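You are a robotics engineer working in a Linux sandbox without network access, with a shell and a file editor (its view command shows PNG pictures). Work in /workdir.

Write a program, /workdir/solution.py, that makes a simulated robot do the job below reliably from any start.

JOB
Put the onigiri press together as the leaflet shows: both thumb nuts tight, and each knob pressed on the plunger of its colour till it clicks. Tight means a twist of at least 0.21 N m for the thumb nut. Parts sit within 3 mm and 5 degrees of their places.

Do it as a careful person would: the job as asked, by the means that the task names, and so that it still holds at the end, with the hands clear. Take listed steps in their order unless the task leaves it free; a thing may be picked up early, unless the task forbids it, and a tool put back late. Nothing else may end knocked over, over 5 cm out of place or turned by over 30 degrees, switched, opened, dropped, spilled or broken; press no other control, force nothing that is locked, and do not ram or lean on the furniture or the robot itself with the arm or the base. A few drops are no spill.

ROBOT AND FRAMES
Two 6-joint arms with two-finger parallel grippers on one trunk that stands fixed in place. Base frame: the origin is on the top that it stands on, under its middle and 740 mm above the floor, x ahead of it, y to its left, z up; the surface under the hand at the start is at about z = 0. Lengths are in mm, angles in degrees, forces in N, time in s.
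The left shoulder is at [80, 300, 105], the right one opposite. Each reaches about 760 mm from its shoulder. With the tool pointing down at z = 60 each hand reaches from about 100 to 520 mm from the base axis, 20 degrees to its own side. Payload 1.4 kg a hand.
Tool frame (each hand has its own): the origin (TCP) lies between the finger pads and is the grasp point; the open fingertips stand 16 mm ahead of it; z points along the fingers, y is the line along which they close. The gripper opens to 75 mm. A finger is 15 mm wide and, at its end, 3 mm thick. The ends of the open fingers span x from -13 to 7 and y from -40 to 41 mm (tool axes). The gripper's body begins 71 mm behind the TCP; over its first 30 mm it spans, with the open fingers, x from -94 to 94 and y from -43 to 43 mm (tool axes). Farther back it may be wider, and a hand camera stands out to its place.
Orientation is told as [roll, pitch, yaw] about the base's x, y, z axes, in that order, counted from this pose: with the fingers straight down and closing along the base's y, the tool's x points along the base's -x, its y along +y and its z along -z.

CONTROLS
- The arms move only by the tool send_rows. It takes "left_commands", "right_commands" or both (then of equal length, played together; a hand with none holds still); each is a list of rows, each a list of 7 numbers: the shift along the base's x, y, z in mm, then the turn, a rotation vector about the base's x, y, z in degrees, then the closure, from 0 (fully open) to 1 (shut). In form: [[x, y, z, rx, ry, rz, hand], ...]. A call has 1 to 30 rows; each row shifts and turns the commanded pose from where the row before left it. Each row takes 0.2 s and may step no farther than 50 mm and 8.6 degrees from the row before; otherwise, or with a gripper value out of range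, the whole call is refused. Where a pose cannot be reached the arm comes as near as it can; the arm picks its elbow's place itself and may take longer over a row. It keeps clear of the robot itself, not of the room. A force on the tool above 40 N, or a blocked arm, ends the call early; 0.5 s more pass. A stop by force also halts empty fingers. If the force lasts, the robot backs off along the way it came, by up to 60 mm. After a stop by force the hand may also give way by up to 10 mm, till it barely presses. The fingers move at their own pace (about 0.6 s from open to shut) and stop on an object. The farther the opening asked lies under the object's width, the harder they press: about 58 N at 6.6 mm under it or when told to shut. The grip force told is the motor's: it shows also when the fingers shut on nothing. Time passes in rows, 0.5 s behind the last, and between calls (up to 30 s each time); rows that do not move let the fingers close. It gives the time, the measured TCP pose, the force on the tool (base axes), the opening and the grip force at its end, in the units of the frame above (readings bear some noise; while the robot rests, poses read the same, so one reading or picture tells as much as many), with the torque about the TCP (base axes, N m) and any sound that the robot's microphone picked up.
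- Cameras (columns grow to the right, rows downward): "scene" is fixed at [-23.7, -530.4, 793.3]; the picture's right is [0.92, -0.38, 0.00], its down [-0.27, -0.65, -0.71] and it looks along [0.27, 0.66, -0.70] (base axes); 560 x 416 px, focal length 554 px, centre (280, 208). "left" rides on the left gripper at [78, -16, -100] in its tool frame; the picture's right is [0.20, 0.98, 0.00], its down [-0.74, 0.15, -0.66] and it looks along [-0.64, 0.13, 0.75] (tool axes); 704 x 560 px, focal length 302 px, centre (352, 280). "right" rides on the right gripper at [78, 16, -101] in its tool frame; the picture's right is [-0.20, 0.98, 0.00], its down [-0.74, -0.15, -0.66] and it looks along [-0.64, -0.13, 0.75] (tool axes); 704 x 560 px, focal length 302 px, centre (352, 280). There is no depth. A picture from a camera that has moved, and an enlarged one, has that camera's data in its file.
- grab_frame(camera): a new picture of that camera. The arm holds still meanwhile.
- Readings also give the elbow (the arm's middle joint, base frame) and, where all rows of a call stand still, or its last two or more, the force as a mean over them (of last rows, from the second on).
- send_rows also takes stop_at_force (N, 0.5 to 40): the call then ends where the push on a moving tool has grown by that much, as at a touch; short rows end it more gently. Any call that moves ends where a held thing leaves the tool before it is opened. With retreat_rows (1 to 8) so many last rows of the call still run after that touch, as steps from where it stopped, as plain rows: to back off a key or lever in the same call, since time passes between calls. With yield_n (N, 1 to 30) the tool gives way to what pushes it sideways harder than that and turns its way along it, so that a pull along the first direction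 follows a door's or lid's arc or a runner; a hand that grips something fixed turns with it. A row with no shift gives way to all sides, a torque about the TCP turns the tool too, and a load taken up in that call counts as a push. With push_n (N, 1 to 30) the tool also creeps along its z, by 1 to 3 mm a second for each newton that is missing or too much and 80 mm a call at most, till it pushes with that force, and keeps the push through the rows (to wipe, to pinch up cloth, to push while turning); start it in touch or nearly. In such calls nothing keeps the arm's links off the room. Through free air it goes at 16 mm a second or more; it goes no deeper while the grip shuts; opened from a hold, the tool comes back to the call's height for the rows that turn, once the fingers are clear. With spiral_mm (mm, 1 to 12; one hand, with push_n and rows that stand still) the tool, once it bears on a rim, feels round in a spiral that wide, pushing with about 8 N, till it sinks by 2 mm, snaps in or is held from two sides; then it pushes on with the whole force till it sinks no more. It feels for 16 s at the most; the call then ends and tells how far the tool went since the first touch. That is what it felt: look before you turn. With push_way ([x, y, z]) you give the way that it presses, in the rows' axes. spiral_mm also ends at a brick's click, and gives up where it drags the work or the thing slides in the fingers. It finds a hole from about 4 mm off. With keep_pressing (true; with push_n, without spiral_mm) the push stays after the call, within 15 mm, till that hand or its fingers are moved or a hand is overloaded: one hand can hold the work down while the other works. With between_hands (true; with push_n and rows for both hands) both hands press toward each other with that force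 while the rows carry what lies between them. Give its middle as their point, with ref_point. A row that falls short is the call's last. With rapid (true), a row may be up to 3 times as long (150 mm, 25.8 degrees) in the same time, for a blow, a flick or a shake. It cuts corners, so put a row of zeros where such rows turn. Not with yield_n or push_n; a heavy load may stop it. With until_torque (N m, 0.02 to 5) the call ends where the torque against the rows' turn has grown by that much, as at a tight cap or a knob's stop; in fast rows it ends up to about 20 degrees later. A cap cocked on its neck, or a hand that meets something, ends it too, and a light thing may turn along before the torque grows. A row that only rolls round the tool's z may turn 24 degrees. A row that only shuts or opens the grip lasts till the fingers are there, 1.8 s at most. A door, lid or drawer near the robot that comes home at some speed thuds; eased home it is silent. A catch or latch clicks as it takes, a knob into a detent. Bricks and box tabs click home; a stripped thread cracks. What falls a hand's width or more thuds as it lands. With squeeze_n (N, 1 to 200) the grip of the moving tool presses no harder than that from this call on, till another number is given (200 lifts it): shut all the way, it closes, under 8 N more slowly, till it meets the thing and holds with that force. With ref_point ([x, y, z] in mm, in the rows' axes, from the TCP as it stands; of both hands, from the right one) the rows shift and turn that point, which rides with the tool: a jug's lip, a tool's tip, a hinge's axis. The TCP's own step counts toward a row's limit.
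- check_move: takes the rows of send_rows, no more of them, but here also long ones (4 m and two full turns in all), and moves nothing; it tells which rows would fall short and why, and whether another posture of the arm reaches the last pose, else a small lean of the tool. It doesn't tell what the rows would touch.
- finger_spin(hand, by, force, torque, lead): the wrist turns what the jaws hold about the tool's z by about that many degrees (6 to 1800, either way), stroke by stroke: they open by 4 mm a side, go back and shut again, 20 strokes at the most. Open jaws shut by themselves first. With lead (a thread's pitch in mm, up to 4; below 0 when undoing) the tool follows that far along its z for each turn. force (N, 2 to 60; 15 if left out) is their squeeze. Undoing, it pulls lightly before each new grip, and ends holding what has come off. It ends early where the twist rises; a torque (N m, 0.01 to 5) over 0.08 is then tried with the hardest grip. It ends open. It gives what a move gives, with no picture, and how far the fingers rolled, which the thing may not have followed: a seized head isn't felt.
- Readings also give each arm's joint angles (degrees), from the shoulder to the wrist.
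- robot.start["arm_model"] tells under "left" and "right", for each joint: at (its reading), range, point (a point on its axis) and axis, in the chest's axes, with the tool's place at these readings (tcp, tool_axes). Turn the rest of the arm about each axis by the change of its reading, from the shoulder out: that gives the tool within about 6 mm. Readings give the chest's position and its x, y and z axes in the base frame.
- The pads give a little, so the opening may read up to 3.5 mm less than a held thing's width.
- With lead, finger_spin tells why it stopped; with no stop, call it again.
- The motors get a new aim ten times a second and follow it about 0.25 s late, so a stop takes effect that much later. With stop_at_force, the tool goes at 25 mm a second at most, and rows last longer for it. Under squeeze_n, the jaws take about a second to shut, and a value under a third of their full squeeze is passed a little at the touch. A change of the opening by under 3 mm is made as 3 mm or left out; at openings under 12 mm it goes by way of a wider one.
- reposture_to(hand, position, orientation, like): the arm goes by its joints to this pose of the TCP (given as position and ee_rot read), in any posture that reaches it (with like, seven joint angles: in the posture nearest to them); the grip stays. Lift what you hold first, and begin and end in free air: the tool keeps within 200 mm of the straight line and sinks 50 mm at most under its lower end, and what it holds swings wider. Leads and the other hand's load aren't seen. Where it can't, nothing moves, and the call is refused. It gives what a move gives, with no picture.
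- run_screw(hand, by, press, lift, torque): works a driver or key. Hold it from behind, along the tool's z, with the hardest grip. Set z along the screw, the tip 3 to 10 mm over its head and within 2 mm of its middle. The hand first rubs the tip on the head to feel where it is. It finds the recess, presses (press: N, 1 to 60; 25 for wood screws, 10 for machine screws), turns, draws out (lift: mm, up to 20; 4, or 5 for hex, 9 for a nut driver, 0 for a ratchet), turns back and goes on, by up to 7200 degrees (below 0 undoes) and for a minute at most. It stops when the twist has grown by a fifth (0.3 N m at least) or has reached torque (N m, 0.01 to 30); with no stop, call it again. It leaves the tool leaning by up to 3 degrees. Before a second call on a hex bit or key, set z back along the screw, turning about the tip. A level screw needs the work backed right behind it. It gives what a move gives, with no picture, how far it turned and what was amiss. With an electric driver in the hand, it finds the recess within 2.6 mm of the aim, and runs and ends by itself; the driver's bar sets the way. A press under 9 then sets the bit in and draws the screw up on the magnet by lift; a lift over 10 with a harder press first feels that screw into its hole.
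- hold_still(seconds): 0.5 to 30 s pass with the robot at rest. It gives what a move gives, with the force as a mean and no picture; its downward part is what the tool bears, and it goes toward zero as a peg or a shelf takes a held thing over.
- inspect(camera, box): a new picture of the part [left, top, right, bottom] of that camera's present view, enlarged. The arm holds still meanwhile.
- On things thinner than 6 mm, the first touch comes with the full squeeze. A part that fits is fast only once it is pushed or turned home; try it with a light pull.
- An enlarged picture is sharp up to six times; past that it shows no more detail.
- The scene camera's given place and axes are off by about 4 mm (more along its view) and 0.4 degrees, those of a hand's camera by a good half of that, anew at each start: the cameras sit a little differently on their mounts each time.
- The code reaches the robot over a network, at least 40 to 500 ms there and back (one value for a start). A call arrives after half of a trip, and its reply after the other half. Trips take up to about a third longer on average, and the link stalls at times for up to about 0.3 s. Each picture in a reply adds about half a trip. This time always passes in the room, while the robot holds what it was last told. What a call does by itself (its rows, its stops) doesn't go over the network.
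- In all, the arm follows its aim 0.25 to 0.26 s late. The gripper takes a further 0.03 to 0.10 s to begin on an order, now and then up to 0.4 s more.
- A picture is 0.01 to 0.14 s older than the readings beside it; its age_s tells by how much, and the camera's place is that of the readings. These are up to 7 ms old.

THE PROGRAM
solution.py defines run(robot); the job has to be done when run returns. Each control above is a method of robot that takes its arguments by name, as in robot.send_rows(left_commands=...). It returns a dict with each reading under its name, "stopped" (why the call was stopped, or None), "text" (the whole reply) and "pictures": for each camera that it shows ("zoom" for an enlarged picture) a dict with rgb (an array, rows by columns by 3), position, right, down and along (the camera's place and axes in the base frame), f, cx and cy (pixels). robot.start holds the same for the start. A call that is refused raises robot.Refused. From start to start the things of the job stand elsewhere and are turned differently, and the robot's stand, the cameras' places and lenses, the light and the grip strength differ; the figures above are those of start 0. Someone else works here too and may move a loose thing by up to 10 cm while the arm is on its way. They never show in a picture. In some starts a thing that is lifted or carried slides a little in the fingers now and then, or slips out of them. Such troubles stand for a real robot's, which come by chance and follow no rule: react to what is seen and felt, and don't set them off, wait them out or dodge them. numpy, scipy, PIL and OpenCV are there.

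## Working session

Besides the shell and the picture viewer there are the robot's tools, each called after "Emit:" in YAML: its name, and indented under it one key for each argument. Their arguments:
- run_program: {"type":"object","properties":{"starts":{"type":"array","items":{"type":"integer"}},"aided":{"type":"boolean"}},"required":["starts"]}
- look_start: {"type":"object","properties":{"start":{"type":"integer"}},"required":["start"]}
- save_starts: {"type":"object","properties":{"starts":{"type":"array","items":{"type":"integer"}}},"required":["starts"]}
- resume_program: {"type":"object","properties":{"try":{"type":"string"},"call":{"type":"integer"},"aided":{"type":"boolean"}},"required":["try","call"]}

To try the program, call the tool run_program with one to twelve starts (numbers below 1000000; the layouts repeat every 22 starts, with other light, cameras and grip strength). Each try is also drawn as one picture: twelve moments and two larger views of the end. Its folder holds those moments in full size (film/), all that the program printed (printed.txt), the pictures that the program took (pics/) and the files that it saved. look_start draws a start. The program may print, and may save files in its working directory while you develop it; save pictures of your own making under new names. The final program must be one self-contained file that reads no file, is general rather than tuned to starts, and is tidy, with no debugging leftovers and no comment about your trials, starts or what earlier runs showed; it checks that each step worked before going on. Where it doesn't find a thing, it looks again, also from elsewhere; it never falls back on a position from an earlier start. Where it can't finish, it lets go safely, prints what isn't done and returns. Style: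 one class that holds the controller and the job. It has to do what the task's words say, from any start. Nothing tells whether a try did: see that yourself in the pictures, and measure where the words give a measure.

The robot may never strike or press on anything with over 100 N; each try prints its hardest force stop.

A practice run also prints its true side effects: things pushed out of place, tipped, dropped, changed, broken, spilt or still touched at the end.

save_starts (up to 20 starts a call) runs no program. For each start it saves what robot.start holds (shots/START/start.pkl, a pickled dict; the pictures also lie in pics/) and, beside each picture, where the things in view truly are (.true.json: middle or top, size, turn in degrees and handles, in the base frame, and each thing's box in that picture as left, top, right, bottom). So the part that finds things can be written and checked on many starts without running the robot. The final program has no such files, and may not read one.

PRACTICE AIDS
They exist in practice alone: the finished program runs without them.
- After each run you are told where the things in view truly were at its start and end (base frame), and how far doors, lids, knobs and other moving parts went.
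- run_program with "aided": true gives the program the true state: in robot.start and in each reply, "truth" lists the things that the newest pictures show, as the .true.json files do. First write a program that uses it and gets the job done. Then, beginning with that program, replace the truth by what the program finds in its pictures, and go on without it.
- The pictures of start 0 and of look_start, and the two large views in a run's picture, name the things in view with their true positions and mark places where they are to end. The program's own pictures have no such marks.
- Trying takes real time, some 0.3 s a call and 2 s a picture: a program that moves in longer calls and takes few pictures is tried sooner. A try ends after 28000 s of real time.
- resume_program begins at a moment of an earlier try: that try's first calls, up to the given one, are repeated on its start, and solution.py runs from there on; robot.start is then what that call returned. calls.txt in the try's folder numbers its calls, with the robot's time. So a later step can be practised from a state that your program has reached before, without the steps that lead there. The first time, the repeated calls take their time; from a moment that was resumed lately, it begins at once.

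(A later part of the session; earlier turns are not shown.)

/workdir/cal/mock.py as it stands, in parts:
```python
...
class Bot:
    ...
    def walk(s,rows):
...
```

View /workdir/runs/048_start305/film.png

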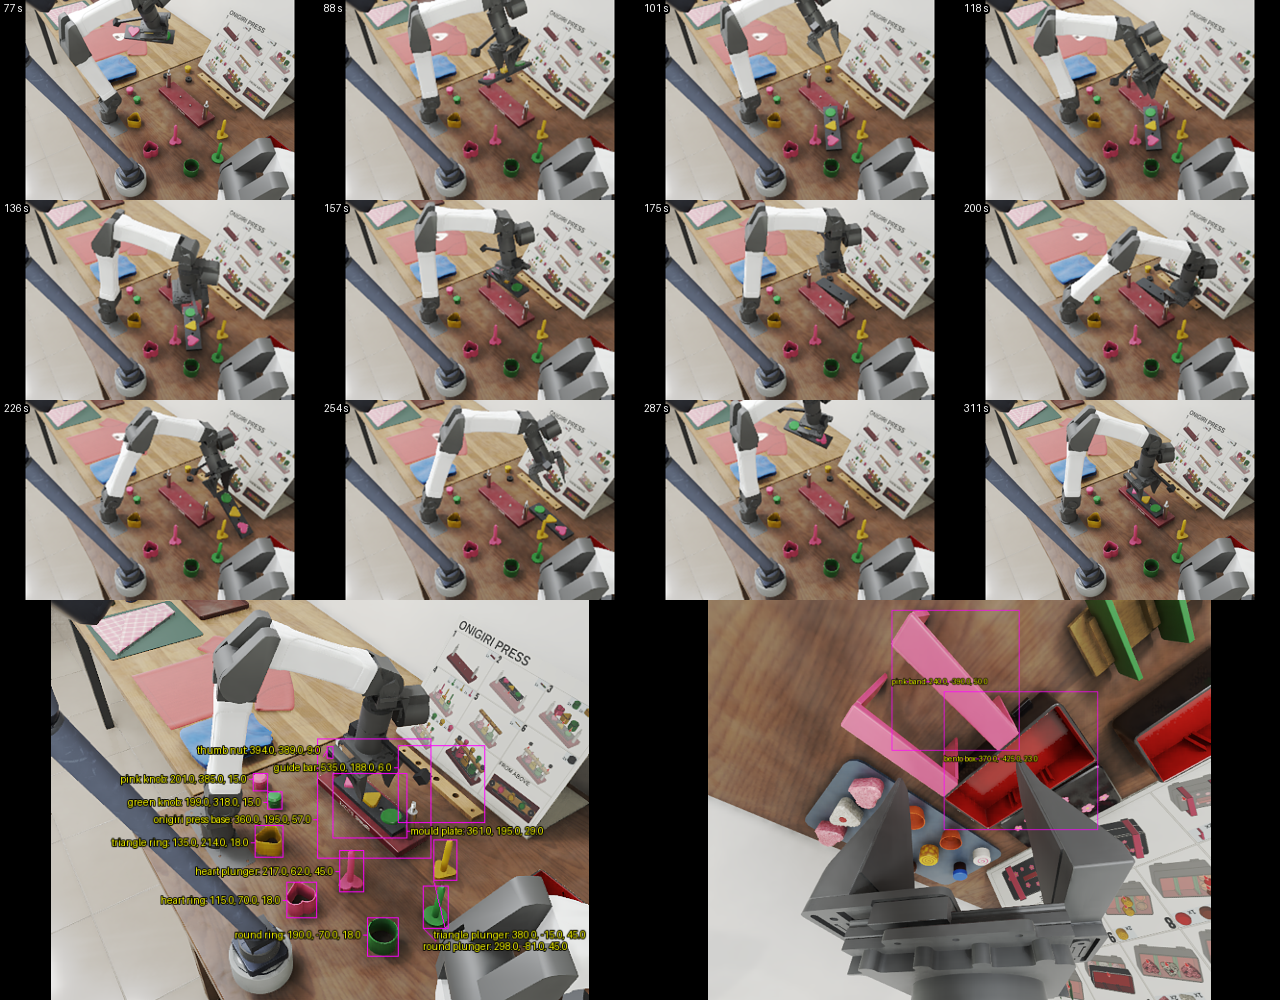

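```bash
cd /workdir; rm -rf s_bak4; cp -r s s_bak4; for r in 046_start302 046_start304; do n=$(grep -n MISHAP runs/$r/log.txt | head -1 | cut -d: -f1); echo == $r; sed -n "$((n-22)),$((n+14))p" runs/$r/log.txt | grep -v '] lag' | cut -c1-210; done
```

```text
== 046_start302
[310 t361] line_up guide bar 40 [-0.26  0.57 -0.07 -0.13 -0.21  0.11] hand [ -0.67  -0.01  18.23  -0.33 165.42  -0.33]
[311 t365] lowered [-0.74 -0.48  6.   -0.75  0.22  0.05] [-2.3, 2.8, 4.7] None
[313 t370] lowered [-0.83 -0.49  6.02 -0.08  0.14 -0.02] [0.5, 1.9, 6.5] None
[315 t375] lowered [-0.66 -0.22  1.1   0.13 -0.35 -0.17] [1.8, 0.9, 2.6] None
[319 t378]   look x1.2 0.2s bas q0.85 v0.5; guibar q0.95 v0.5; rourin q0.91 v0.3; rouplu~ q0.59 v0.4 c0.4; firthunut q0.70 v1.0; secthunut q0.83 v1.0
[319 t378] confirm guide bar True [-0.59 -0.32  1.27  0.62  0.19  0.04]
[319 t378] DONE guide bar wall 519
[319 t378] CHECKPOINT guide_bar call 319
[319 t378] plan first thumb nut -15 52.64 1.15
[322 t388]   look x1.0 0.2s bas q0.83 v0.4; moupla q0.88 v0.3; guibar q0.85 v0.6; tririn q0.75 v0.5; rourin q0.71 v0.3; grekno q0.73 v0.7; firthunut q0.65 v1.0; secthunut q0.81 v1.0
[324 t390]   look x3.3 0.1s firthunut q0.76 v1.0
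[327 t394] grip first thumb nut 27.9 28.64
[329 t396]   look x3.3 0.1s firthunut q0.85 v0.7
[329 t396] hold [ 0.36  0.07  0.72 -0.09  0.24 -0.03]
[333 t406]   look x1.0 0.3s bas q0.50 v0.5; guibar q0.83 v0.5; hearin q0.61 v0.5; heaplu q0.74 v0.5; pinkno q0.77 v1.0; secthunut q0.86 v1.0; firthunut q0.86 v0.7
[335 t408]   look x1.0 0.2s bas q0.56 v0.4 s17; guibar q0.82 v0.5 s16; hearin! q0.28 v0.5; heaplu q0.74 v0.6; pinkno q0.72 v1.0; secthunut q0.87 v1.0; firthunut q0.87 v0.7
[339 t411]   look x3.3 0.1s yelkno~ q0.67 v0.4 c0.2; firthunut q0.91 v0.7
[339 t411] line_up first thumb nut 7.2 [ 0.22  0.45  0.15  0.3  -0.21  0.17] hand [ -4.51   0.1   18.95 172.17  34.31  23.03]
[339 t411] MISHAP RuntimeError('the heart plunger is in doubt') | fit:2005 < step:2207 < assemble:2220
[342 t413]   look x3.3 0.1s yelkno~ q0.74 v0.3 c0.1; firthunut q0.92 v0.7
[343 t413]   look x3.3 0.2s bas q0.76 v0.3 s11; hearin~ q0.47 v0.4; heaplu q0.71 v0.6
[343 t413] confirm heart plunger True [ 0.55 -1.77  1.36 -0.51  0.11 -0.43]
[343 t413] DONE heart plunger wall 558
[343 t413] CHECKPOINT heart_plunger call 343
[345 t415]   look x1.0 0.2s bas q0.75 v0.3; guibar q0.84 v0.5; hearin q0.55 v0.4; heaplu q0.64 v0.5; pinkno q0.75 v1.0; yelkno! q0.74 v0.3 c0.5; secthunut q0.90 v1.0; firthunut q0.88 v0.7
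[347 t416]   look x1.0 0.2s bas q0.65 v0.4; guibar q0.82 v0.5; hearin q0.75 v0.4; heaplu q0.77 v0.3; pinkno q0.74 v1.0; secthunut q0.85 v1.0; firthunut q0.88 v0.7
[353 t421]   look x3.3 0.1s yelkno! q0.66 v0.3 c0.2; firthunut q0.90 v0.7
[353 t421] line_up first thumb nut 7.2 [-0.87 -0.55  0.31  0.14  0.07 -0.12] hand [ -4.45   0.11  18.99 172.19  34.34  22.97]
[358 t424]   look x3.3 0.1s yelkno~ q0.67 v0.3 c0.2; firthunut q0.89 v0.7
[358 t424] line_up first thumb nut 7.2 [-0.34  0.4  -0.21  0.11  0.13  0.1 ] hand [ -4.43   0.11  18.95 172.21  34.34  22.93]
[359 t426] lowered [-0.57  1.1   4.13  0.51  0.23  0.14] [0.9, 0.7, 3.9] None
== 046_start304
[304 t383] lowered [ 1.61 -0.47  2.86 -0.4  -0.23 -0.15] [1.5, -0.6, 4.3] None
[306 t386]   look x1.0 0.2s pinkno q0.87 v0.4; tririn q0.87 v0.3; guibar q0.97 v0.3
[311 t389]   look x1.2 0.2s pinkno q0.85 v0.3; tririn q0.93 v0.3; guibar q0.92 v0.3
[311 t389] line_up guide bar 40 [ 0.13  0.84 -0.88  0.27  0.17  0.01] hand [ -0.82   0.05  20.15 179.55  -0.14   8.11]
[313 t390]   look x1.2 0.2s pinkno q0.86 v0.4; tririn q0.94 v0.3; guibar q0.94 v0.3
[313 t390] line_up guide bar 40 [ 0.52  0.64 -0.74  0.26 -0.13  0.06] hand [ -0.83   0.05  20.3  179.53  -0.14   8.18]
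[315 t391]   look x1.2 0.2s pinkno q0.83 v0.4; tririn q0.92 v0.3; guibar q0.91 v0.3
[315 t391] line_up guide bar 40 [ 0.48  0.78 -0.72  0.26 -0.1   0.08] hand [ -0.83   0.04  20.4  179.52  -0.14   8.26]
[319 t394]   look x1.2 0.2s pinkno q0.85 v0.4; tririn q0.72 v0.3; guibar q0.91 v0.3
[319 t394] line_up guide bar 40 [ 0.35  0.33  0.03 -0.06 -0.03  0.12] hand [ -0.84   0.04  20.48 179.51  -0.13   8.33]
[320 t398] lowered [ 1.07  0.32  2.43 -0.17  0.08  0.06] [-1.1, 0.1, 2.6] None
[322 t402] lowered [ 1.18  0.08  2.53 -0.27 -0.22 -0.16] [0.6, -0.9, 3.6] None
[324 t408] lowered [ 1.66 -0.46  2.45 -0.27 -0.53 -0.06] [1.0, -1.7, 2.5] None
[325 t408] lowered [ 1.66 -0.46  2.45 -0.27 -0.53 -0.06] [1.0, -0.6, 3.5] None
[327 t411]   look x1.0 0.1s pinkno q0.86 v0.4; guibar q0.96 v0.3
[332 t414]   look x1.2 0.2s pinkno q0.85 v0.4; tririn q0.70 v0.3; guibar q0.94 v0.3
[332 t414] line_up guide bar 40 [-0.31  0.19 -0.63  0.34  0.01  0.22] hand [ -0.86   0.04  20.59 179.49  -0.14   8.46]
[333 t417] lowered [ 0.9   0.43  2.34  0.01 -0.03  0.14] [0.4, -0.3, 5.4] None
[335 t422] lowered [ 1.55  0.12  2.43 -0.19 -0.43 -0.08] [2.7, -1.5, 3.7] None
[337 t427] lowered [ 0.97 -0.34  2.34 -0.19 -0.54 -0.18] [1.0, -2.0, 4.2] None
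[338 t428] lowered [ 0.97 -0.34  2.24 -0.19 -0.54 -0.18] [1.0, -2.0, 4.3] None
[340 t430]   look x1.0 0.1s pinkno q0.84 v0.4; tririn q0.84 v0.3; guibar q0.97 v0.3
[340 t430] MISHAP RuntimeError('the guide bar does not go into its place') | fit:2011 < step:2207 < assemble:2220
[343 t433]   look x1.2 0.2s pinkno q0.82 v0.5; guibar q0.92 v0.3
[346 t440]   look x1.0 0.2s pinkno q0.85 v1.0; yelkno~ q0.85 v0.8 c0.4; rourin q0.85 v0.3; firthunut! q0.47 v0.3; guibar q0.86 v0.3
[348 t442]   look x1.0 0.2s pinkno q0.82 v1.0; yelkno~ q0.84 v0.8 c0.4; rourin q0.85 v0.3; firthunut! q0.78 v0.3 c0.6; guibar q0.86 v0.3
[352 t444]   look x1.2 0.2s pinkno q0.84 v1.0; yelkno q0.86 v0.8 c0.5; rourin q0.89 v0.3; guibar q0.86 v0.3
[352 t444] line_up guide bar 40 [-0.65  0.79  0.02  0.03 -0.07 -0.03] hand [ -0.89   0.06  20.85 179.47  -0.2    8.56]
[354 t446]   look x1.2 0.2s pinkno q0.82 v1.0; yelkno q0.86 v0.8 c0.5; rourin q0.89 v0.3; guibar q0.87 v0.3
[354 t446] line_up guide bar 40 [-0.66  0.75 -0.05  0.02 -0.08 -0.03] hand [ -0.89   0.06  20.9  179.47  -0.2    8.57]
[359 t449]   look x1.2 0.2s pinkno q0.83 v1.0; yelkno q0.86 v0.8 c0.5; rourin q0.82 v0.3; guibar q0.86 v0.3
[359 t449] line_up guide bar 40 [-0.57  0.2   0.01  0.08  0.28 -0.06] hand [ -0.89   0.06  20.94 179.46  -0.21   8.59]
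[360 t453]    < send_rows stopped in row 12 (left hand): the force on the tool changed by as much as was asked; the commanded pose now lies on the row's line, as far along as the tool got 
[360 t453] lowered [ 0.87 -0.58  8.18 -0.19  0.01 -0.16] [0.0, 0.8, 0.4] stopped in row 12 (left hand): the force on the tool changed by as much as was asked; the commanded pose now lies on the row's line, as f
[362 t458] lowered [ 1.39  0.74  1.84  0.5  -0.09  0.1 ] [1.5, 1.4, 5.1] None
```

```bash
cd /workdir; cat s/f_belief.py
```

```text
# ---------------------------------------------------------------- the controller and the job

ON_TABLE = np.array([1, 1, 0.01, 0.01, 0.01, 1])
Trouble = RuntimeError


def read_pose(reply, hand='left'):
    turn = Rotation.from_euler('xyz', reply[hand + '_ee_rot'], degrees=True)
    return frame(reply[hand + '_position'], turn.as_matrix() @ DOWN)


def closure_for(opening):
    return float(np.clip(1 - opening / 75.5, 0, 1))


def rows_through(poses, closure):
    """The robot's rows that lead from the first pose through the others."""
    return [[*map(float, (end - start)[:3, 3]), *map(float, rotation_vector(end[:3, :3] @ start[:3, :3].T)),
             closure] for start, end in zip(poses, poses[1:])]


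class PressAssembler:
    """Finds the parts, keeps one Kalman filter over them and the arm's errors, and does the job."""

    def __init__(self, robot):
        self.robot, self.reply = robot, robot.start
        self.command, self.closure = read_pose(robot.start), 0.0
        self.limits = np.array(robot.start['arm_model']['left']['range'], float)[ARM_JOINTS]
        self.limits[2, 0] = FOREARM_BEND + 12
        self.lens = make_view(robot.start['pictures']['left'])
        self.frame_size = np.array(self.lens.rgb.shape[1::-1], float)
        self.mount = inverse(self.command) @ self.lens.read
        self.leaflet, self.reached, self.visited = 500, 0, []
        self.width, self.snapped, self.halt, self.work_area = 0, False, None, None
        self.parts, self.pictures, self.view = make_parts(), 0, None
        self.colours = {paint: np.zeros(np.prod(COLOUR_CELLS)) for part in self.parts.values()
                        for paint in np.unique(part.mesh.paint)}
        self.base, self.plate, self.bar = [self.parts[name] for name in ('base', 'mould plate', 'guide bar')]
        self.tool = Record(joints=joint_angles(self.command[None])[0])
        self.camera = Record(parent=self.tool, pose=self.mount)
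        self.nodes = [self.camera, *self.parts.values()]
        self.errors = ERROR_MEAN.copy()
        for number, node in enumerate(self.nodes):
            node.slot = slice(len(self.errors) + 6 * number, len(self.errors) + 6 * number + 6)
        spread = np.r_[ERROR_SPREAD, [2] * 3, [0.13] * 3, np.zeros(6 * len(self.parts))]
        self.covariance = np.diag(spread ** 2)
        self.follow(self.command)

    # ------------------------------------------------------------ what is believed

    def follow(self, reading):
        """Takes in a new reading of the tool's pose."""
        joints = joint_angles(reading[None])
        kept = np.exp(-length(joints[0] - self.tool.joints) / 40)
        self.errors[LOCAL] *= kept
        self.covariance[LOCAL] *= kept
        self.covariance[:, LOCAL] *= kept
        self.covariance[LOCAL, LOCAL] += np.diag((1 - kept ** 2) * ERROR_SPREAD[LOCAL] ** 2)
        self.tool.joints, self.tool.reading = joints[0], reading
        self.tool.true = self.tool.slope = None

    def locate(self, node):
        """A node's true pose, and how that twists with the filter's state."""
        slope = np.zeros((6, len(self.covariance)))
        if node is None:
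            return np.eye(4), slope
        if node is self.tool:
            joints = node.joints[None]
            if node.true is None:
                node.true = true_poses(joints, self.errors)[0]
            if node.slope is None:
                for i, nudge in enumerate(0.01 * np.eye(len(self.errors))):
                    slope[:, i] = gap(node.true, true_poses(joints, self.errors + nudge)[0]) / 0.01
                node.slope = slope
            return node.true, node.slope
        pose, slope = self.locate(node.parent)
        slope = adjoint(inverse(node.pose)) @ slope
        slope[:, node.slot] += np.eye(6)
        return pose @ node.pose, slope

    def relate(self, origin, node):
        """The same in the axes of another node."""
        (start, start_slope), (end, end_slope) = self.locate(origin), self.locate(node)
        pose = inverse(start) @ end
        return pose, end_slope - adjoint(inverse(pose)) @ start_slope

    def where(self, node, origin=None):
        if origin is not None:
            return inverse(self.where(origin)) @ self.where(node)
        if node is self.tool:
            return self.locate(node)[0]
        return node.pose if node.parent is None else self.where(node.parent) @ node.pose

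    def learn(self, slope, information, pull):
        """The filter's update from evidence on one twist."""
        shared = self.covariance @ slope.T
        gain = shared @ np.linalg.inv(np.eye(6) + information @ slope @ shared)
        step = gain @ pull
        self.covariance -= gain @ information @ shared.T
        self.covariance = (self.covariance + self.covariance.T) / 2
        self.errors += step[:len(self.errors)]
        self.tool.true = None
        for node in self.nodes:
            if node.pose is not None:
                node.pose = node.pose @ twisted(step[node.slot])

    def spread_of(self, part, sizes):
        """The covariance of a part's twist, for doubts of these sizes along its parent's axes."""
        axes = adjoint(frame(turn=part.pose[:3, :3].T))
        return axes @ np.diag(np.square(sizes)) @ axes.T

    def loosen(self, part, sizes):
        self.covariance[part.slot, part.slot] += self.spread_of(part, sizes)

    def assume(self, part, parent, pose, sizes):
        """Forgets what was known of a part and takes it to be at this pose."""
        part.parent, part.pose, part.absence = parent, pose, 0
        self.covariance[part.slot] = self.covariance[:, part.slot] = 0
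        self.loosen(part, sizes)

    def attach(self, part, parent, sizes):
        """From now on the part moves with this parent."""
        change = np.eye(len(self.covariance))
        part.pose, change[part.slot] = self.relate(parent, part)
        part.parent = parent
        self.covariance = change @ self.covariance @ change.T
        self.loosen(part, sizes)

    def constrain(self, part, origin, pose, weights, axes=np.eye(4)):
        """Learns that a part has this pose in the origin's axes, as firmly along each axis as the weights say."""
        twists = adjoint(inverse(axes))
        information = twists.T @ np.diag(weights) @ twists
        present, slope = self.relate(origin, part)
        self.learn(slope, information, information @ gap(present, pose))

    def known(self):
        return [part for part in self.parts.values() if part.sure]

    # ------------------------------------------------------------ seeing

    def cover(self, part, middle):
        """The triangles that may hide a part with this middle, in the camera's axes."""
        faces = [place(inverse(self.camera.pose), gripper_faces(self.reply['left_opening']))]
        size = length(part.corners - part.middle).max()
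        for other in self.known():
            if other is not part:
                pose = self.where(other, self.camera)
                centre, other_size = place(pose, other.middle), length(other.corners - other.middle).max()
                apart = length(unit(centre) - unit(middle))
                if apart < 1.3 * (size / length(middle) + other_size / length(centre)):
                    faces.append(place(pose, other.mesh.faces))
        return np.concatenate(faces)

    def measure(self, view, part, slack):
        """Fits a part in the view, starting where it is believed to be, give or take the slack."""
        guess, slope = self.relate(self.camera, part)
        if in_picture(view, place(guess, part.corners)).mean() < 0.15:
            return None
        cover = self.cover(part, place(guess, part.middle))
        spread = slope @ self.covariance @ slope.T + self.spread_of(part, slack)
        fit = fit_edges(view, part.mesh, guess, spread, cover)
        if fit is None:
            return None
        fit.samples, maps = paint_samples(view, part.mesh, fit.pose, cover), paint_maps(view)
        fit.colour = sum(maps[paint][spot] for spot, paint in fit.samples) / max(len(fit.samples), 1)
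        enough = fit.share > (0.1 if part.parent is self.tool else 0.25) and len(fit.points) > 20
        fit.good = enough and fit.quality > 0.5 and fit.colour > 0.45
        fit.fair = fit.good or enough and fit.quality > 0.42 and fit.quality + fit.colour / 2 > 0.76
        middle = place(fit.pose, part.middle)
        ray = unit(middle) @ fit.pose[:3, :3]
        width = np.ptp(pixels(view, place(fit.pose, fit.points)), axis=0).mean()
        floor = np.diag([0.15 ** 2] * 6)
        floor[:3, :3] += np.outer(ray, ray) * (length(middle) * (0.002 + 0.6 / width)) ** 2
        soften = np.linalg.inv(np.eye(6) + fit.information @ floor)
        fit.slope, fit.information, fit.pull = slope, soften @ fit.information, soften @ fit.pull
        return fit

    def accept(self, part, fit, slack):
        """Learns from a fit. If it is a surprise, the part has moved, and not the camera."""
        def surprise():
            spread = fit.slope @ self.covariance @ fit.slope.T
            weighed = np.linalg.solve(np.eye(6) + fit.information @ spread, fit.pull)
            return weighed @ spread @ weighed

        fit.surprise = surprise()
        if fit.surprise > 16:
            self.loosen(part, 3 * np.asarray(slack))
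        self.learn(fit.slope, fit.information, fit.pull)

    def slacks(self, part):
        """How far a part usually shifts unseen, and how far after a mishap, along its parent's axes."""
        if part.parent is self.tool:
            return np.array([[1.5, 0.3, 1.5, 1, 3, 1], [5, 1, 5, 3, 12, 6]])
        if part.parent is self.base:
            return np.array([0.5 * ON_TABLE, [3, 3, 3, 4, 4, 6]])
        return np.array([2 * ON_TABLE, 8 * ON_TABLE])

    def refit(self, view, part, needed):
        """A fit that good farther afield, if any. A heart looks much the same after a third of a turn."""
        pose, wide = part.pose, self.slacks(part)[1]
        loose_heart = part.shape == 'heart' and part.period and part.parent is None
        for turn in (0, 110, -110) if loose_heart else (0,):
            part.pose = pose @ flat(yaw=turn)
            fit = self.measure(view, part, wide)
            if fit and fit.good and fit.share > 0.4 and fit.quality > needed:
                self.loosen(part, wide)
                return fit
        part.pose = pose
        return None

    def track(self, view):
        """Refines all known parts from the view, marks those that are gone, and gives the fits."""
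        fits, gone = {}, []
        for part in sorted(self.known(), key=lambda part: part.parent is self.tool):
            slack = self.slacks(part)[0]
            fit = self.measure(view, part, slack)
            if fit and fit.quality < 0.6 and fit.share > 0.4:
                fit = self.refit(view, part, max(fit.quality + 0.15, 0.65)) or fit
            self.note(view, part, fit)  # DEV
            if fit and fit.fair:
                self.accept(part, fit, slack)
                self.note_colours(view, fit)
                fits[part.name], part.seen, part.absence = fit, self.pictures, 0
            elif fit and fit.share > 0.25:
                part.absence += fit.share * (fit.quality < 0.3 and fit.pose[2, 3] < 400)
                loose = part.parent is None and all(other.parent is not part for other in self.known())
                if loose and fit.share > 0.7 and fit.pose[2, 3] < 400:
                    gone.append(part)
        for part in gone if len(gone) <= max(len(fits), 1) else []:
            part.sure, part.score = False, 0
        return fits

    def note_colours(self, view, fit):
        """Remembers how the paints look in this light."""
        if fit.good and fit.share > 0.6 and fit.quality > 0.66:
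            spots, paints = zip(*fit.samples)
            for cell, paint in zip(colour_bins([view.rgb[spot] for spot in spots]), paints):
                self.colours[paint][cell] += 1

    def detect(self, view):
        """Searches the table in the view for the parts that are not known for sure."""
        for kinds in (['base'], ['plate'], ['bar'], ['ring', 'plunger', 'knob', 'nut']):
            camera = self.where(self.camera)
            wanted = [part for part in self.parts.values() if part.kind in kinds and not part.sure]
            if not wanted:
                continue
            faces = [place(self.where(part, self.camera), part.mesh.faces) for part in self.known()
                     if self.base.sure or part.parent is not self.base]
            faces.append(place(inverse(self.camera.pose), gripper_faces(self.reply['left_opening'])))
            blocked = silhouette(view, np.concatenate(faces))
            finds = [find for part in {(part.kind, part.shape): part for part in wanted}.values()
                     for find in self.sightings(view, part, candidates(view, camera, part, blocked))]
            finds += [find for part in wanted if part.pose is not None
                      for find in self.sightings(view, part, [(0, part.pose)]) if find.sure]
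            for find in sorted(finds, key=lambda find: -find.score):
                def near(part):
                    return part.pose is not None and length((self.where(part) - find.pose)[:2, 3]) < 28

                twins = [part for part in wanted
                         if (part.kind, part.shape) == (find.part.kind, find.part.shape) and not part.sure]
                rivals = [part for part in self.parts.values() if near(part) and part.parent is None]
                if not twins or any(part.sure or part.score > find.score for part in rivals):
                    continue
                part = min(twins, key=lambda part: (not near(part), part.score))
                if find.score > part.score or find.sure:
                    self.assume(part, None, find.pose, 4 * ON_TABLE)
                    part.score = find.score
                    fit = self.measure(view, part, 0 * ON_TABLE) if find.sure and not part.fallen else None
                    if fit and fit.fair:
                        self.loosen(part, 20 * ON_TABLE)
                        self.learn(fit.slope, fit.information, fit.pull)
                        part.sure = True

    def sightings(self, view, part, guesses):
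        """Those of the guessed poses, each with its colours' contrast, near which the view shows the part."""
        before, covariance = dict(vars(part)), self.covariance.copy()
        camera, finds = self.where(self.camera), []
        for contrast, pose in guesses:
            if contrast:
                self.assume(part, self.camera, inverse(camera) @ pose, (3, 3, 10, 3, 3, 4))
            else:
                self.assume(part, None, pose, 5 * ON_TABLE * [1, 1, 1, 1, 1, 2])
            fit = self.measure(view, part, 0 * ON_TABLE)
            self.note(view, part, fit, contrast)  # DEV
            if fit and (fit.good or fit.fair and fit.quality > 0.75 and len(fit.points) > 120):
                seen = place(camera @ fit.pose, part.middle) - camera[:3, 3]
                middle = camera[:3, 3] + seen * (place(pose, part.middle)[2] - camera[2, 3]) / seen[2]
                clear = fit.share > 0.88 and fit.quality > 0.66 and len(fit.points) > 45
                yaw = heading(camera @ fit.pose)
                if part is self.base:
                    yaw, clear = yaw % 180 - 180, fit.share > 0.62 and fit.quality > 0.72 - fit.share / 5
                finds.append(Record(part=part, pose=flat(*middle[:2], yaw=yaw),
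                                    score=(fit.quality + contrast) * (0.5 + 0.5 * fit.share), sure=clear))
        vars(part).update(before)
        self.covariance = covariance
        return finds
```

```bash
cd /workdir; cat s/c_vision.py; cat build.sh
```

```text
# ---------------------------------------------------------------- pictures

COLOUR_CELLS = 56, 44, 12


def make_view(picture):
    """A picture with its lens and the pose of its camera as the motors read it."""
    axes = Rotation.from_matrix(np.stack([picture[key] for key in ('right', 'down', 'along')], 1))
    return Record(rgb=np.asarray(picture['rgb']), f=picture['f'], cache={},
                  centre=np.array([picture['cx'], picture['cy']], float),
                  read=frame(picture['position'], axes.as_matrix()))


def shrunk(view, factor):
    if factor == 1:
        return view
    if factor not in view.cache:
        rgb = cv2.resize(view.rgb, None, fx=1 / factor, fy=1 / factor, interpolation=cv2.INTER_AREA)
        view.cache[factor] = Record(rgb=rgb, f=view.f / factor, centre=view.centre / factor, cache={})
    return view.cache[factor]


def pixels(view, points):
    return points[..., :2] / np.maximum(points[..., 2:], 1) * view.f + view.centre


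def in_picture(view, points, border=3):
    spots = pixels(view, points)
    size = np.array(view.rgb.shape[1::-1])
    return (points[:, 2] > 20) & (spots > border).all(1) & (spots < size - border).all(1)


def hidden(points, faces):
    """Which points lie behind one of the triangles, all in the camera's axes."""
    normal = np.cross(faces[:, 1] - faces[:, 0], faces[:, 2] - faces[:, 0])
    offset = (normal * faces[:, 0]).sum(1)
    front = offset < -1e-6
    faces, normal = faces[front], normal[front] / offset[front, None]
    points = np.float32(points - 0.4 * unit(points))
    behind = points @ np.float32(normal.T) > 1
    for i in range(3):
        behind &= points @ np.float32(np.cross(faces[:, i], faces[:, (i + 1) % 3]).T) <= 0
    return behind.any(1)


def edge_points(view, mesh, pose, cover):
    """Points along the visible edges, their normals in the picture, which are mere creases, and their share."""
    ends = place(pose, mesh.edges[:, :2])
    normals = mesh.edges[:, 2:] @ pose[:3, :3].T
    facing = (normals * ends.sum(1)[:, None]).sum(2) < 0
    crease = facing.all(1) & ((normals[:, 0] * normals[:, 1]).sum(1) < 0.82)
    drawn = np.flatnonzero(((facing[:, 0] != facing[:, 1]) | crease) & (ends[:, :, 2] > 20).all(1))
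    spans = np.diff(pixels(view, ends[drawn]), axis=1)[:, 0]
    reach = np.r_[0, np.cumsum(length(spans))]
    marks = np.arange(2, reach[-1], max(4, reach[-1] / 900))
    which = np.searchsorted(reach, marks) - 1
    along = ((marks - reach[which]) / length(spans)[which])[:, None]
    points = mesh.edges[drawn[which], 0] * (1 - along) + mesh.edges[drawn[which], 1] * along
    seen = place(pose, points)
    own = ~hidden(seen, place(pose, mesh.faces))
    shown = own & in_picture(view, seen)
    shown[shown] = ~hidden(seen[shown], cover)
    share = (seen[shown, 2] ** 2).sum() / max((seen[own, 2] ** 2).sum(), 1)
    return points[shown], unit(spans[which[shown], ::-1] * [1, -1]), crease[drawn[which[shown]]], share


def edge_strength(view, spots, normals):
    """The change of colour across each normal, at a row of spots for each."""
    if 'slopes' not in view.cache:
        lab = cv2.cvtColor(np.float32(view.rgb) / 255, cv2.COLOR_RGB2Lab) * np.float32([0.7, 1, 1])
        lab = cv2.GaussianBlur(lab, (0, 0), 0.8)
        slopes = np.array([cv2.Sobel(lab, -1, 1, 0), cv2.Sobel(lab, -1, 0, 1)]) / 8
        dimness, calm = 36 / lab[..., 0].mean(), 0.45 / np.median(length(slopes[0, ::4, ::4]) + 0.01)
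        view.cache['slopes'] = slopes * np.float32(np.clip(min(dimness, calm), 1, 2.4))
    across, down = [cv2.remap(slope, np.float32(spots - 0.5), None, cv2.INTER_LINEAR)
                    for slope in view.cache['slopes']]
    return length(across * normals[:, None, :1] + down * normals[:, None, 1:])


def best_shift(view, spots, normals, radius):
    """The shift in the picture that lays the spots on edges best."""
    steps = np.arange(-int(radius), int(radius) + 1)
    shifts = np.stack(np.meshgrid(steps, steps), -1).reshape(-1, 2)
    score = np.tanh(edge_strength(view, spots[:, None] + shifts, normals) / 4).mean(0)
    return shifts[np.argmax(score - 0.04 * (length(shifts) / radius) ** 2)]


def nearest_edges(view, spots, normals, radius):
    """How far along its normal each spot lies from an edge, and how clear that edge is."""
    steps = np.arange(-radius - 1, radius + 1.1, 0.5)
    rows = spots[:, None] + steps[:, None] * normals[:, None]
    sideways = (normals[:, ::-1] * [1, -1])[:, None]
    strength = np.mean([edge_strength(view, rows + side * sideways, normals)
                        for side in (-1.5, 0, 1.5)], 0)
    before, here, after = strength[:, :-2], strength[:, 1:-1], strength[:, 2:]
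    peak = (here >= before) & (here > after)
    best = np.argmax(peak * np.tanh(here / 6) * np.exp(-0.7 * (steps[1:-1] / radius) ** 2), 1)
    pick = np.arange(len(best)), best
    bend = np.minimum(before[pick] - 2 * here[pick] + after[pick], -1e-6)
    between = 0.25 * (before[pick] - after[pick]) / bend * peak[pick]
    return steps[best + 1] + between, np.tanh(here[pick] / 4) ** 2 * peak[pick]


def fit_edges(view, mesh, guess, spread, cover):
    """Lays a mesh on the picture's edges, from a guess of its pose with this covariance.

    Gives the pose in the camera's axes, the picture's own evidence as an information matrix and
    vector about the guess, the share of edges in view and the share of those that were found.
    """
    middle = mesh.edges[:, 0].mean(0)
    moves = adjoint(frame(-middle))[:3]
    doubt = 2.5 * np.sqrt(np.linalg.eigvalsh(moves @ spread @ moves.T)[-1])
    scale = view.f / max(length(place(guess, middle)), 60)
    doubt, fine = doubt * scale, 2 if scale > 4.8 else 1
    rounds = [(factor, radius) for factor, least in ((4, 40), (2, 16)) for radius in (6, 4)
              if doubt > least and factor > fine]
    rounds += [(fine, radius) for radius in ((5, 3, 2, 2) if rounds else (6, 4, 3, 2, 2))]
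    prior, pose = np.linalg.inv(spread + 1e-6 * np.eye(6)), guess
    for number, (factor, radius) in enumerate(rounds):
        small = shrunk(view, factor)
        points, normals, creases, share = edge_points(small, mesh, pose, cover)
        if len(points) < 10:
            return None
        goals = pixels(small, place(pose, points))
        if number == 0 and doubt > 3:
            goals = goals + best_shift(small, goals[::2], normals[::2], min(doubt / factor, 22))
        misses, clarity = nearest_edges(small, goals, normals, radius)
        goals = goals + misses[:, None] * normals
        for step in range(4):
            seen = place(pose, points)
            errors = ((goals - pixels(small, seen)) * normals).sum(1)
            slope = np.c_[normals, -(normals * seen[:, :2]).sum(1) / seen[:, 2]] * small.f / seen[:, 2:]
            slope = slope @ pose[:3, :3]
            slope = np.c_[slope, np.radians(np.cross(points, slope))]
            weights = clarity / (1 + (4 * (errors if step else misses) / radius) ** 2) / 4
            information = slope.T @ (slope * weights[:, None])
            offset = gap(guess, pose)
            pull = slope.T @ (weights * errors)
            pose = pose @ twisted(np.linalg.solve(information + prior, pull - prior @ offset))
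    found, counts = np.sqrt(clarity) * (abs(errors) < 1.2), np.where(creases, 0.35, 1)
    thirds = [np.average(found[third], weights=counts[third])
              for third in np.array_split(np.argsort(points[:, 0]), 3)]
    return Record(pose=pose, information=information, pull=pull + information @ offset, share=share,
                  quality=0.7 * np.mean(thirds) + 0.3 * min(thirds), points=points, errors=errors)


def paint_maps(view):
    """For each paint, how much every pixel looks like it, from 0 to 1."""
    if 'paints' not in view.cache:
        smooth = cv2.GaussianBlur(np.float32(view.rgb) / 255, (0, 0), 1)
        hue, rich, bright = cv2.split(cv2.cvtColor(smooth, cv2.COLOR_RGB2HSV))
        hue = np.where(hue > 270, hue - 360, hue)

        def ramp(values, *marks):
            return np.float32(np.interp(values, marks, (0, 1, 1, 0)[:len(marks)]))

        lit = ramp(bright, 0.06, 0.14)
        view.cache['paints'] = {
            'red': ramp(hue, -40, -25, 8, 16) * ramp(rich, 0.12, 0.25) * lit,
            'pink': ramp(hue, -75, -55, -6, 4) * ramp(rich, 0.05, 0.14) * lit,
            'yellow': ramp(hue + 25 * np.minimum(rich, 0.9), 48, 56, 85, 95) * ramp(rich, 0.2, 0.4) * lit,
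            'green': ramp(hue, 65, 85, 150, 170) * ramp(rich, 0.08, 0.2) * lit,
            'wood': ramp(hue, 18, 36, 54, 66) * ramp(rich, 0.1, 0.2, 0.62, 0.75) * lit,
            'grey': 1 - ramp(rich * (bright + 0.1), 0.1, 0.2) * lit,
        }
        view.cache['paints']['grey'] *= 1 - ramp(bright, 0.7, 0.85)
    return view.cache['paints']


def fill(canvas, triangles, value=1):
    for corners in np.int32(np.clip(triangles, -2000, 4000) * 4):
        cv2.fillConvexPoly(canvas, corners, int(value), shift=2)
    return canvas


def silhouette(view, faces):
    """The pixels that triangles in the camera's axes cover."""
    faces = faces[(faces[:, :, 2] > 5).all(1)]
    return fill(np.zeros(view.rgb.shape[:2], np.uint8), pixels(view, faces) - 0.5)


def paint_samples(view, mesh, pose, cover):
    """Pixels (row, column) spread over the mesh's visible faces, and the paint that each should show."""
    painted = mesh.paint != ''
    faces, paints = place(pose, mesh.faces[painted]), mesh.paint[painted]
    sizes = -(np.cross(faces[:, 1] - faces[:, 0], faces[:, 2] - faces[:, 0]) * unit(faces.mean(1))).sum(1)
    random = np.random.default_rng(0)
    which = random.choice(len(faces), 300, p=np.maximum(sizes, 0) / np.maximum(sizes, 0).sum())
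    points = (faces[which] * random.dirichlet((1, 1, 1), 300)[:, :, None]).sum(1)
    shown = in_picture(view, points) & ~hidden(points, np.concatenate([cover, place(pose, mesh.faces)]))
    return [((row, column), paint) for (column, row), paint
            in zip(pixels(view, points[shown]).astype(int), paints[which[shown]])]


def candidates(view, camera, part, blocked, count=3):
    """Upright poses on the table at which the part would explain the picture's colours.

    The picture is mapped onto a level plane through the part, where its template is slid and turned.
    """
    scale, eye = 4 if part.kind in ('base', 'bar') else 2, camera[:3, 3]
    painted = ~np.isin(part.mesh.paint, ['', 'grey'] if part.kind == 'plate' else [''])
    faces, paints = part.mesh.faces[painted], part.mesh.paint[painted]
    radius, level = length(faces[..., :2]).max(), min(faces[..., 2].max(), 20)
    corner, size = np.array([-80.0, -320.0]), (760 // scale, 1160 // scale)
    lens = np.array([[view.f, 0, view.centre[0] - 0.5], [0, view.f, view.centre[1] - 0.5], [0, 0, 1]])
    mapping = lens @ camera[:3, :3].T @ np.c_[scale * np.eye(3)[:, :2], np.r_[corner, level] - eye]

    def from_above(image):
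        return cv2.warpPerspective(np.float32(image), mapping, size,
                                   flags=cv2.INTER_LINEAR | cv2.WARP_INVERSE_MAP)

    columns, rows = np.meshgrid(np.arange(size[0]), np.arange(size[1]))
    depth = mapping[2, 0] * columns + mapping[2, 1] * rows + mapping[2, 2]
    free = from_above(blocked == 0) * (depth > 40) * (depth < 600)
    weight = view.rgb.max(2) / np.median(view.rgb.max(2)) * 0.7 if part.kind == 'bar' else 1
    maps = {paint: from_above(paint_maps(view)[paint] * weight) * free for paint in dict.fromkeys(paints)}
    if part.kind in ('base', 'bar'):
        windows = [cv2.boundingRect(np.uint8(free > 0.5))]
    else:
        central = maps[paints[len(paints) // 2]]
        blobs = cv2.morphologyEx(np.uint8(central > 0.5), cv2.MORPH_OPEN, np.ones((2, 2)))
        windows = [blob[:4] for blob in cv2.connectedComponentsWithStats(blobs)[2][1:] if blob[4] > 90]
    period = part.period
    yaws = np.arange(0, period or 1, 4 if radius > 100 else 8 if radius > 60 else 15)
    found = []
    for left, top, width, height in windows:
        if min(width, height) < 5:
            continue
        middle = corner + scale * np.array([left + width / 2, top + height / 2])
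        centre = faces[..., 2].mean()
        anchor = eye[:2] + (middle - eye[:2]) * (eye[2] - centre) / (eye[2] - level)
        for yaw in yaws:
            points = place(flat(*anchor, yaw=yaw), faces) - eye
            stretch = (level - eye[2]) / np.minimum(points[..., 2:], -30)
            spots = (eye[:2] + points[..., :2] * stretch - middle) / scale
            half = np.int32(abs(spots).max((0, 1))) + 5
            labels = np.zeros(2 * half[::-1] + 1, np.uint8)
            for label, paint in enumerate(maps, 1):
                fill(labels, spots[paints == paint] + half, label)
            offsets = scale * (np.indices(labels.shape[::-1]).T - half)
            holes = np.any([length(offsets - polar(x, yaw)) < 5 for x in (-PITCH, 0, PITCH)], 0)
            low = np.maximum([left, top] - half, 0)
            crop = np.s_[low[1]:top + height + half[1], low[0]:left + width + half[0]]

            def total(image, template):
                return cv2.filter2D(np.float32(image[crop]), -1, np.float32(template) / template.sum(),
                                    borderType=cv2.BORDER_CONSTANT)

            score = 0
            for label, paint in enumerate(maps, 1):
                inside = np.uint8(labels == label)
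                around = cv2.dilate(inside, np.ones((16 // scale + 1,) * 2)) - inside
                shown = total(free, inside)
                others = [around, holes] if part.kind == 'bar' else [around]
                score += total(maps[paint], inside) / np.maximum(shown, 0.6) - np.max(
                    [total(maps[paint], other) / np.maximum(total(free, other), 0.5) for other in others], 0)
            _, best, _, spot = cv2.minMaxLoc(score / len(maps))
            moved = (corner + scale * (low + spot) - middle) * (eye[2] - centre) / (eye[2] - level)
            found.append((best, anchor + moved, yaw))
    chosen = []
    for score, spot, yaw in sorted(found, key=lambda entry: -entry[0]):
        alike = [length(spot - other) < 25 and abs((yaw - turn + period / 2) % (period or 1) - period / 2) < 25
                 for _, other, turn in chosen]
        if score > {'bar': 0.12, 'base': 0.25}.get(part.kind, 0.5) and len(chosen) < count and not any(alike):
            chosen.append((score, spot, yaw))
    return [(score, flat(*spot, yaw=yaw)) for score, spot, yaw in chosen]


def colour_bins(rgb):
    """The cell of a histogram over two hues and brightness that each colour falls in."""
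    red, green, blue = np.log(np.moveaxis(np.float32(rgb), -1, 0) + 8)
    cells = (red - green) * 16 + 20, (blue - green) * 12 + 28, (red + green + blue - 6) * 1.1
    return np.ravel_multi_index(np.int32(cells), COLOUR_CELLS, mode='clip')


def colour_chances(counts):
    smooth = gaussian_filter(np.reshape(counts, COLOUR_CELLS).astype(float), (0.8, 0.8, 1.8)).ravel()
    return smooth / max(smooth.sum(), 1)


def surface_points(part, count=220):
    """Points spread over a part, with their normals and paints, and which are seen from which side."""
    faces, random = part.mesh.faces, np.random.default_rng(0)
    normals = np.cross(faces[:, 1] - faces[:, 0], faces[:, 2] - faces[:, 0])
    areas = np.cumsum(length(normals))
    which = np.searchsorted(areas, (np.arange(count) + 0.5) / count * areas[-1])
    points = (faces[which] * random.dirichlet((1, 1, 1), count)[:, :, None]).sum(1)
    sides = unit(random.normal(size=(300, 3)))
    shown = [~hidden(points - eye, faces - eye) | (((eye - points) * normals[which]).sum(1) < 0)
             for eye in part.middle + 300 * sides]
    return Record(points=points - part.middle, normals=unit(normals[which]), sides=sides,
                  paints=np.unique(part.mesh.paint, return_inverse=True)[1][which], shown=np.array(shown))


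def colour_scores(views, surface, poses):
    """How well the views' colours bear out each of these poses of a part's middle. Taller things may hide it."""
    total, heights = 0, np.maximum(spread_out(poses, surface.points)[..., 2], 0)
    for view in views:
        seen = inverse(view.pose) @ poses
        side = -unit(np.einsum('ni,nij->nj', seen[:, :3, 3], seen[:, :3, :3]))
        weights = np.maximum(side @ surface.normals.T, 0) * surface.shown[(side @ surface.sides.T).argmax(1)]
        size = np.array(view.evidence.shape[:0:-1])
        column, row = np.int32(np.clip(pixels(view, spread_out(seen, surface.points)), 0, size - 1)).transpose(2, 0, 1)
        votes = view.evidence[surface.paints, row, column]
        total += (weights * np.where(heights < view.tops[row, column], np.maximum(votes, 0), votes)).mean(1)
    return 5 * total / len(views)


def likely_poses(views, part, spot, base, count=8):
    """Different poses near the spot that explain the views' colours, climbed to from random ones."""
    random, surface = np.random.default_rng(1), surface_points(part)
    size = length(surface.points).max()

    def nudged(poses, shift, turn):
        poses = poses.copy()
        turns = Rotation.from_rotvec(random.normal(0, turn, (len(poses), 3)), degrees=True)
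        poses[:, :3, :3] = turns.as_matrix() @ poses[:, :3, :3]
        poses[:, :3, 3] += random.normal(0, shift, (len(poses), 3))
        points = spread_out(inverse(base) @ poses, surface.points)
        floor = (SLAB_TOP - 2) * (abs(points[..., :2]) < (130, 39)).all(-1)
        poses[:, 2, 3] -= np.minimum((points[..., 2] - floor).min(1), 0)
        return poses

    rests = [frame(turn=(turn, 0, 0)) for turn in (0, 0, 0, 90, 180)]
    level = np.array([flat(*spot, yaw) @ rest @ flat(yaw=spin) for rest in rests
                      for yaw, spin in random.uniform(0, 360, (800, 2))])
    poses = np.concatenate([nudged(level, 0.35 * size + 4, turn) for turn in (3, 35)])
    scores = np.concatenate([colour_scores(views, surface, some) for some in np.split(poses, 8)])
    best = np.argsort(-scores)[:400]
    poses, scores = poses[best], scores[best]
    for scale in np.geomspace(1, 0.12, 70):
        others = nudged(poses, scale * (3 + size / 12), scale * 600 / (size + 20))
        other_scores = colour_scores(views, surface, others)
        better = other_scores > scores
        poses[better], scores[better] = others[better], other_scores[better]
    found, shapes = [], []
    for i in np.argsort(-scores)[:200]:
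        shape = place(poses[i], part.corners - part.middle)
        if len(found) < count and all(other.query(shape)[0].mean() > 3.5 for other in shapes):
            found.append(poses[i] @ frame(-part.middle))
            shapes.append(KDTree(shape))
    return found


def fit_views(views, part, pose, doubts=(1, 0.5, 0.2)):
    """Lays a part on the edges in several views. Gives its pose and the share of edges that were found."""
    axes = adjoint(frame(part.middle))
    turn = min(250 / length(part.corners - part.middle).max(), 8)
    for doubt in doubts:
        spread = axes @ np.diag(np.square(doubt * np.repeat([3, turn], 3))) @ axes.T
        fits = [fit_edges(view, part.mesh, inverse(view.pose) @ pose, spread, view.cover) for view in views]
        fits = [fit for fit in fits if fit and fit.share > 0.15]
        if len(fits) < 2:
            return pose, 0
        information, pull = np.linalg.inv(spread), 0
        for fit in fits:
            soften = np.linalg.inv(np.eye(6) + fit.information * 0.7 ** 2)
            information, pull = information + soften @ fit.information, pull + soften @ fit.pull
        pose = pose @ twisted(np.linalg.solve(information, pull))
    return pose, np.average([fit.quality for fit in fits], weights=[fit.share for fit in fits])


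#!/bin/bash
# ./build.sh x/foo.py -> dev build with that script ; ./build.sh -> final build
cd /workdir
if [ -n "$1" ]; then cat s/[a-x]_*.py s/z_dev.py $1 > solution.py; else cat s/[a-y]_*.py | grep -v -e '# DEV$' -e '^ *self.said(' > solution.py; fi
python3 -m py_compile solution.py && wc -l solution.py
```

```bash
cd /workdir; cat > lint.py <<'E'
import ast,sys,re,collections
src=open('solution.py').read();t=ast.parse(src)
for f in ast.walk(t):
    if isinstance(f,ast.FunctionDef):
        st={n.id for n in ast.walk(f) if isinstance(n,ast.Name) and isinstance(n.ctx,ast.Store)}|{a.arg for a in f.args.args}
        ld={n.id for n in ast.walk(f) if isinstance(n,ast.Name) and isinstance(n.ctx,ast.Load)}
        u=st-ld-{'_','self'}
        if u: print('unused in',f.name,u)
words=collections.Counter(re.findall(r'[A-Za-z_]\w*',src))
for n in ast.walk(t):
    if isinstance(n,ast.FunctionDef) and words[n.name]<2: print('uncalled',n.name)
for n in t.body:
    if isinstance(n,(ast.Assign,ast.Import,ast.ImportFrom)):
        for m in ast.walk(n):
            nm=m.id if isinstance(m,ast.Name) and isinstance(m.ctx,ast.Store) else (m.asname or m.name) if isinstance(m,ast.alias) else None
            if nm and words[nm]<2: print('unused global',nm)
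loads={n.attr for n in ast.walk(t) if isinstance(n,ast.Attribute) and isinstance(n.ctx,ast.Load)}
for n in ast.walk(t):
    if isinstance(n,ast.Attribute) and isinstance(n.ctx,ast.Store) and n.attr not in loads: print('attr never read',n.attr)
    if isinstance(n,ast.Call) and getattr(n.func,'id','')=='Record':
        for k in n.keywords:
            if k.arg and k.arg not in loads: print('field never read',k.arg)
print('long',collections.Counter(min(len(l)//5*5,125) for l in src.splitlines() if len(l)>100))
E
./build.sh; python3 lint.py; grep -n '.\{116,\}' s/[a-y]*.py | grep -v -e 'self.said' -e '# DEV' | cut -c1-190
```

```text
2295 solution.py
unused in likeliest_spot {'part'}
uncalled run
uncalled __init__
long Counter({100: 57, 105: 51, 110: 37, 115: 10, 125: 4, 120: 3})
s/c_vision.py:303:        column, row = np.int32(np.clip(pixels(view, spread_out(seen, surface.points)), 0, size - 1)).transpose(2, 0, 1)
s/e_room.py:4:ROBOT_BLOCKS = np.array([block(60, 300, 0, 14, half=(36, 100)), block(60, 300, 0, 60, 42), block(60, 300, 60, 130, 48), block(60, 300, 130, 300, 26),
s/e_room.py:5:                         block(60, -300, 0, 400, 95), block(0, 0, 0, 65, 54), block(0, 0, 65, 125, 42), block(-25, 0, 125, 220, 42),
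s/g_motion.py:43:        changes = sorted(product(range(-24, 64, 4), (0, -30, 30, 60, 100, -70, -120)), key=lambda pair: np.abs(pair).sum())
s/g_motion.py:44:        options = np.array([frame(pose[:3, 3] + slide * outward, frame(turn=tilt * np.cross(outward, UP))[:3, :3] @ pose[:3, :3])
s/g_motion.py:139:        progress = np.r_[0, np.cumsum([max(length(step[:3]) / shift, length(step[3:]) / turn, 1e-6) for step in steps])]
s/g_motion.py:228:        covered = silhouette(self.lens, place(inverse(self.camera.pose), gripper_faces(self.reply['left_opening'])))
s/h_fallen.py:85:        self.assume(part, None, pose if part.fallen else settled(pose), 3 * (np.ones(6) if part.fallen else ON_TABLE))
s/h_handle.py:8:        return np.where(margins > (0.6 if self.held() else 2.5), np.exp(-np.maximum(margins, 0) / 5) + abs(joints[:, 5]) / 900, np.inf)
s/h_handle.py:140:            tool[:3, 3] = -place(tool @ part.pose, part.middle) * [1, 1, 0] - UP * lowest([tool @ part.pose], outline)
s/h_handle.py:179:            if np.isfinite(cost) and self.gripper_room(poses, 75, plate).min() > 6 and elbow_room(poses).min() > 10:
s/h_handle.py:219:            if self.glide(grip_pose(), stop_at_force=14) or length(gap(self.where(self.tool), grip_pose())[:3]) < 3:
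s/i_job.py:156:                    best = Record(way=way, first=angles[after - 1] - spare, last=angles[first] + 5 + spare, worth=worth)
```

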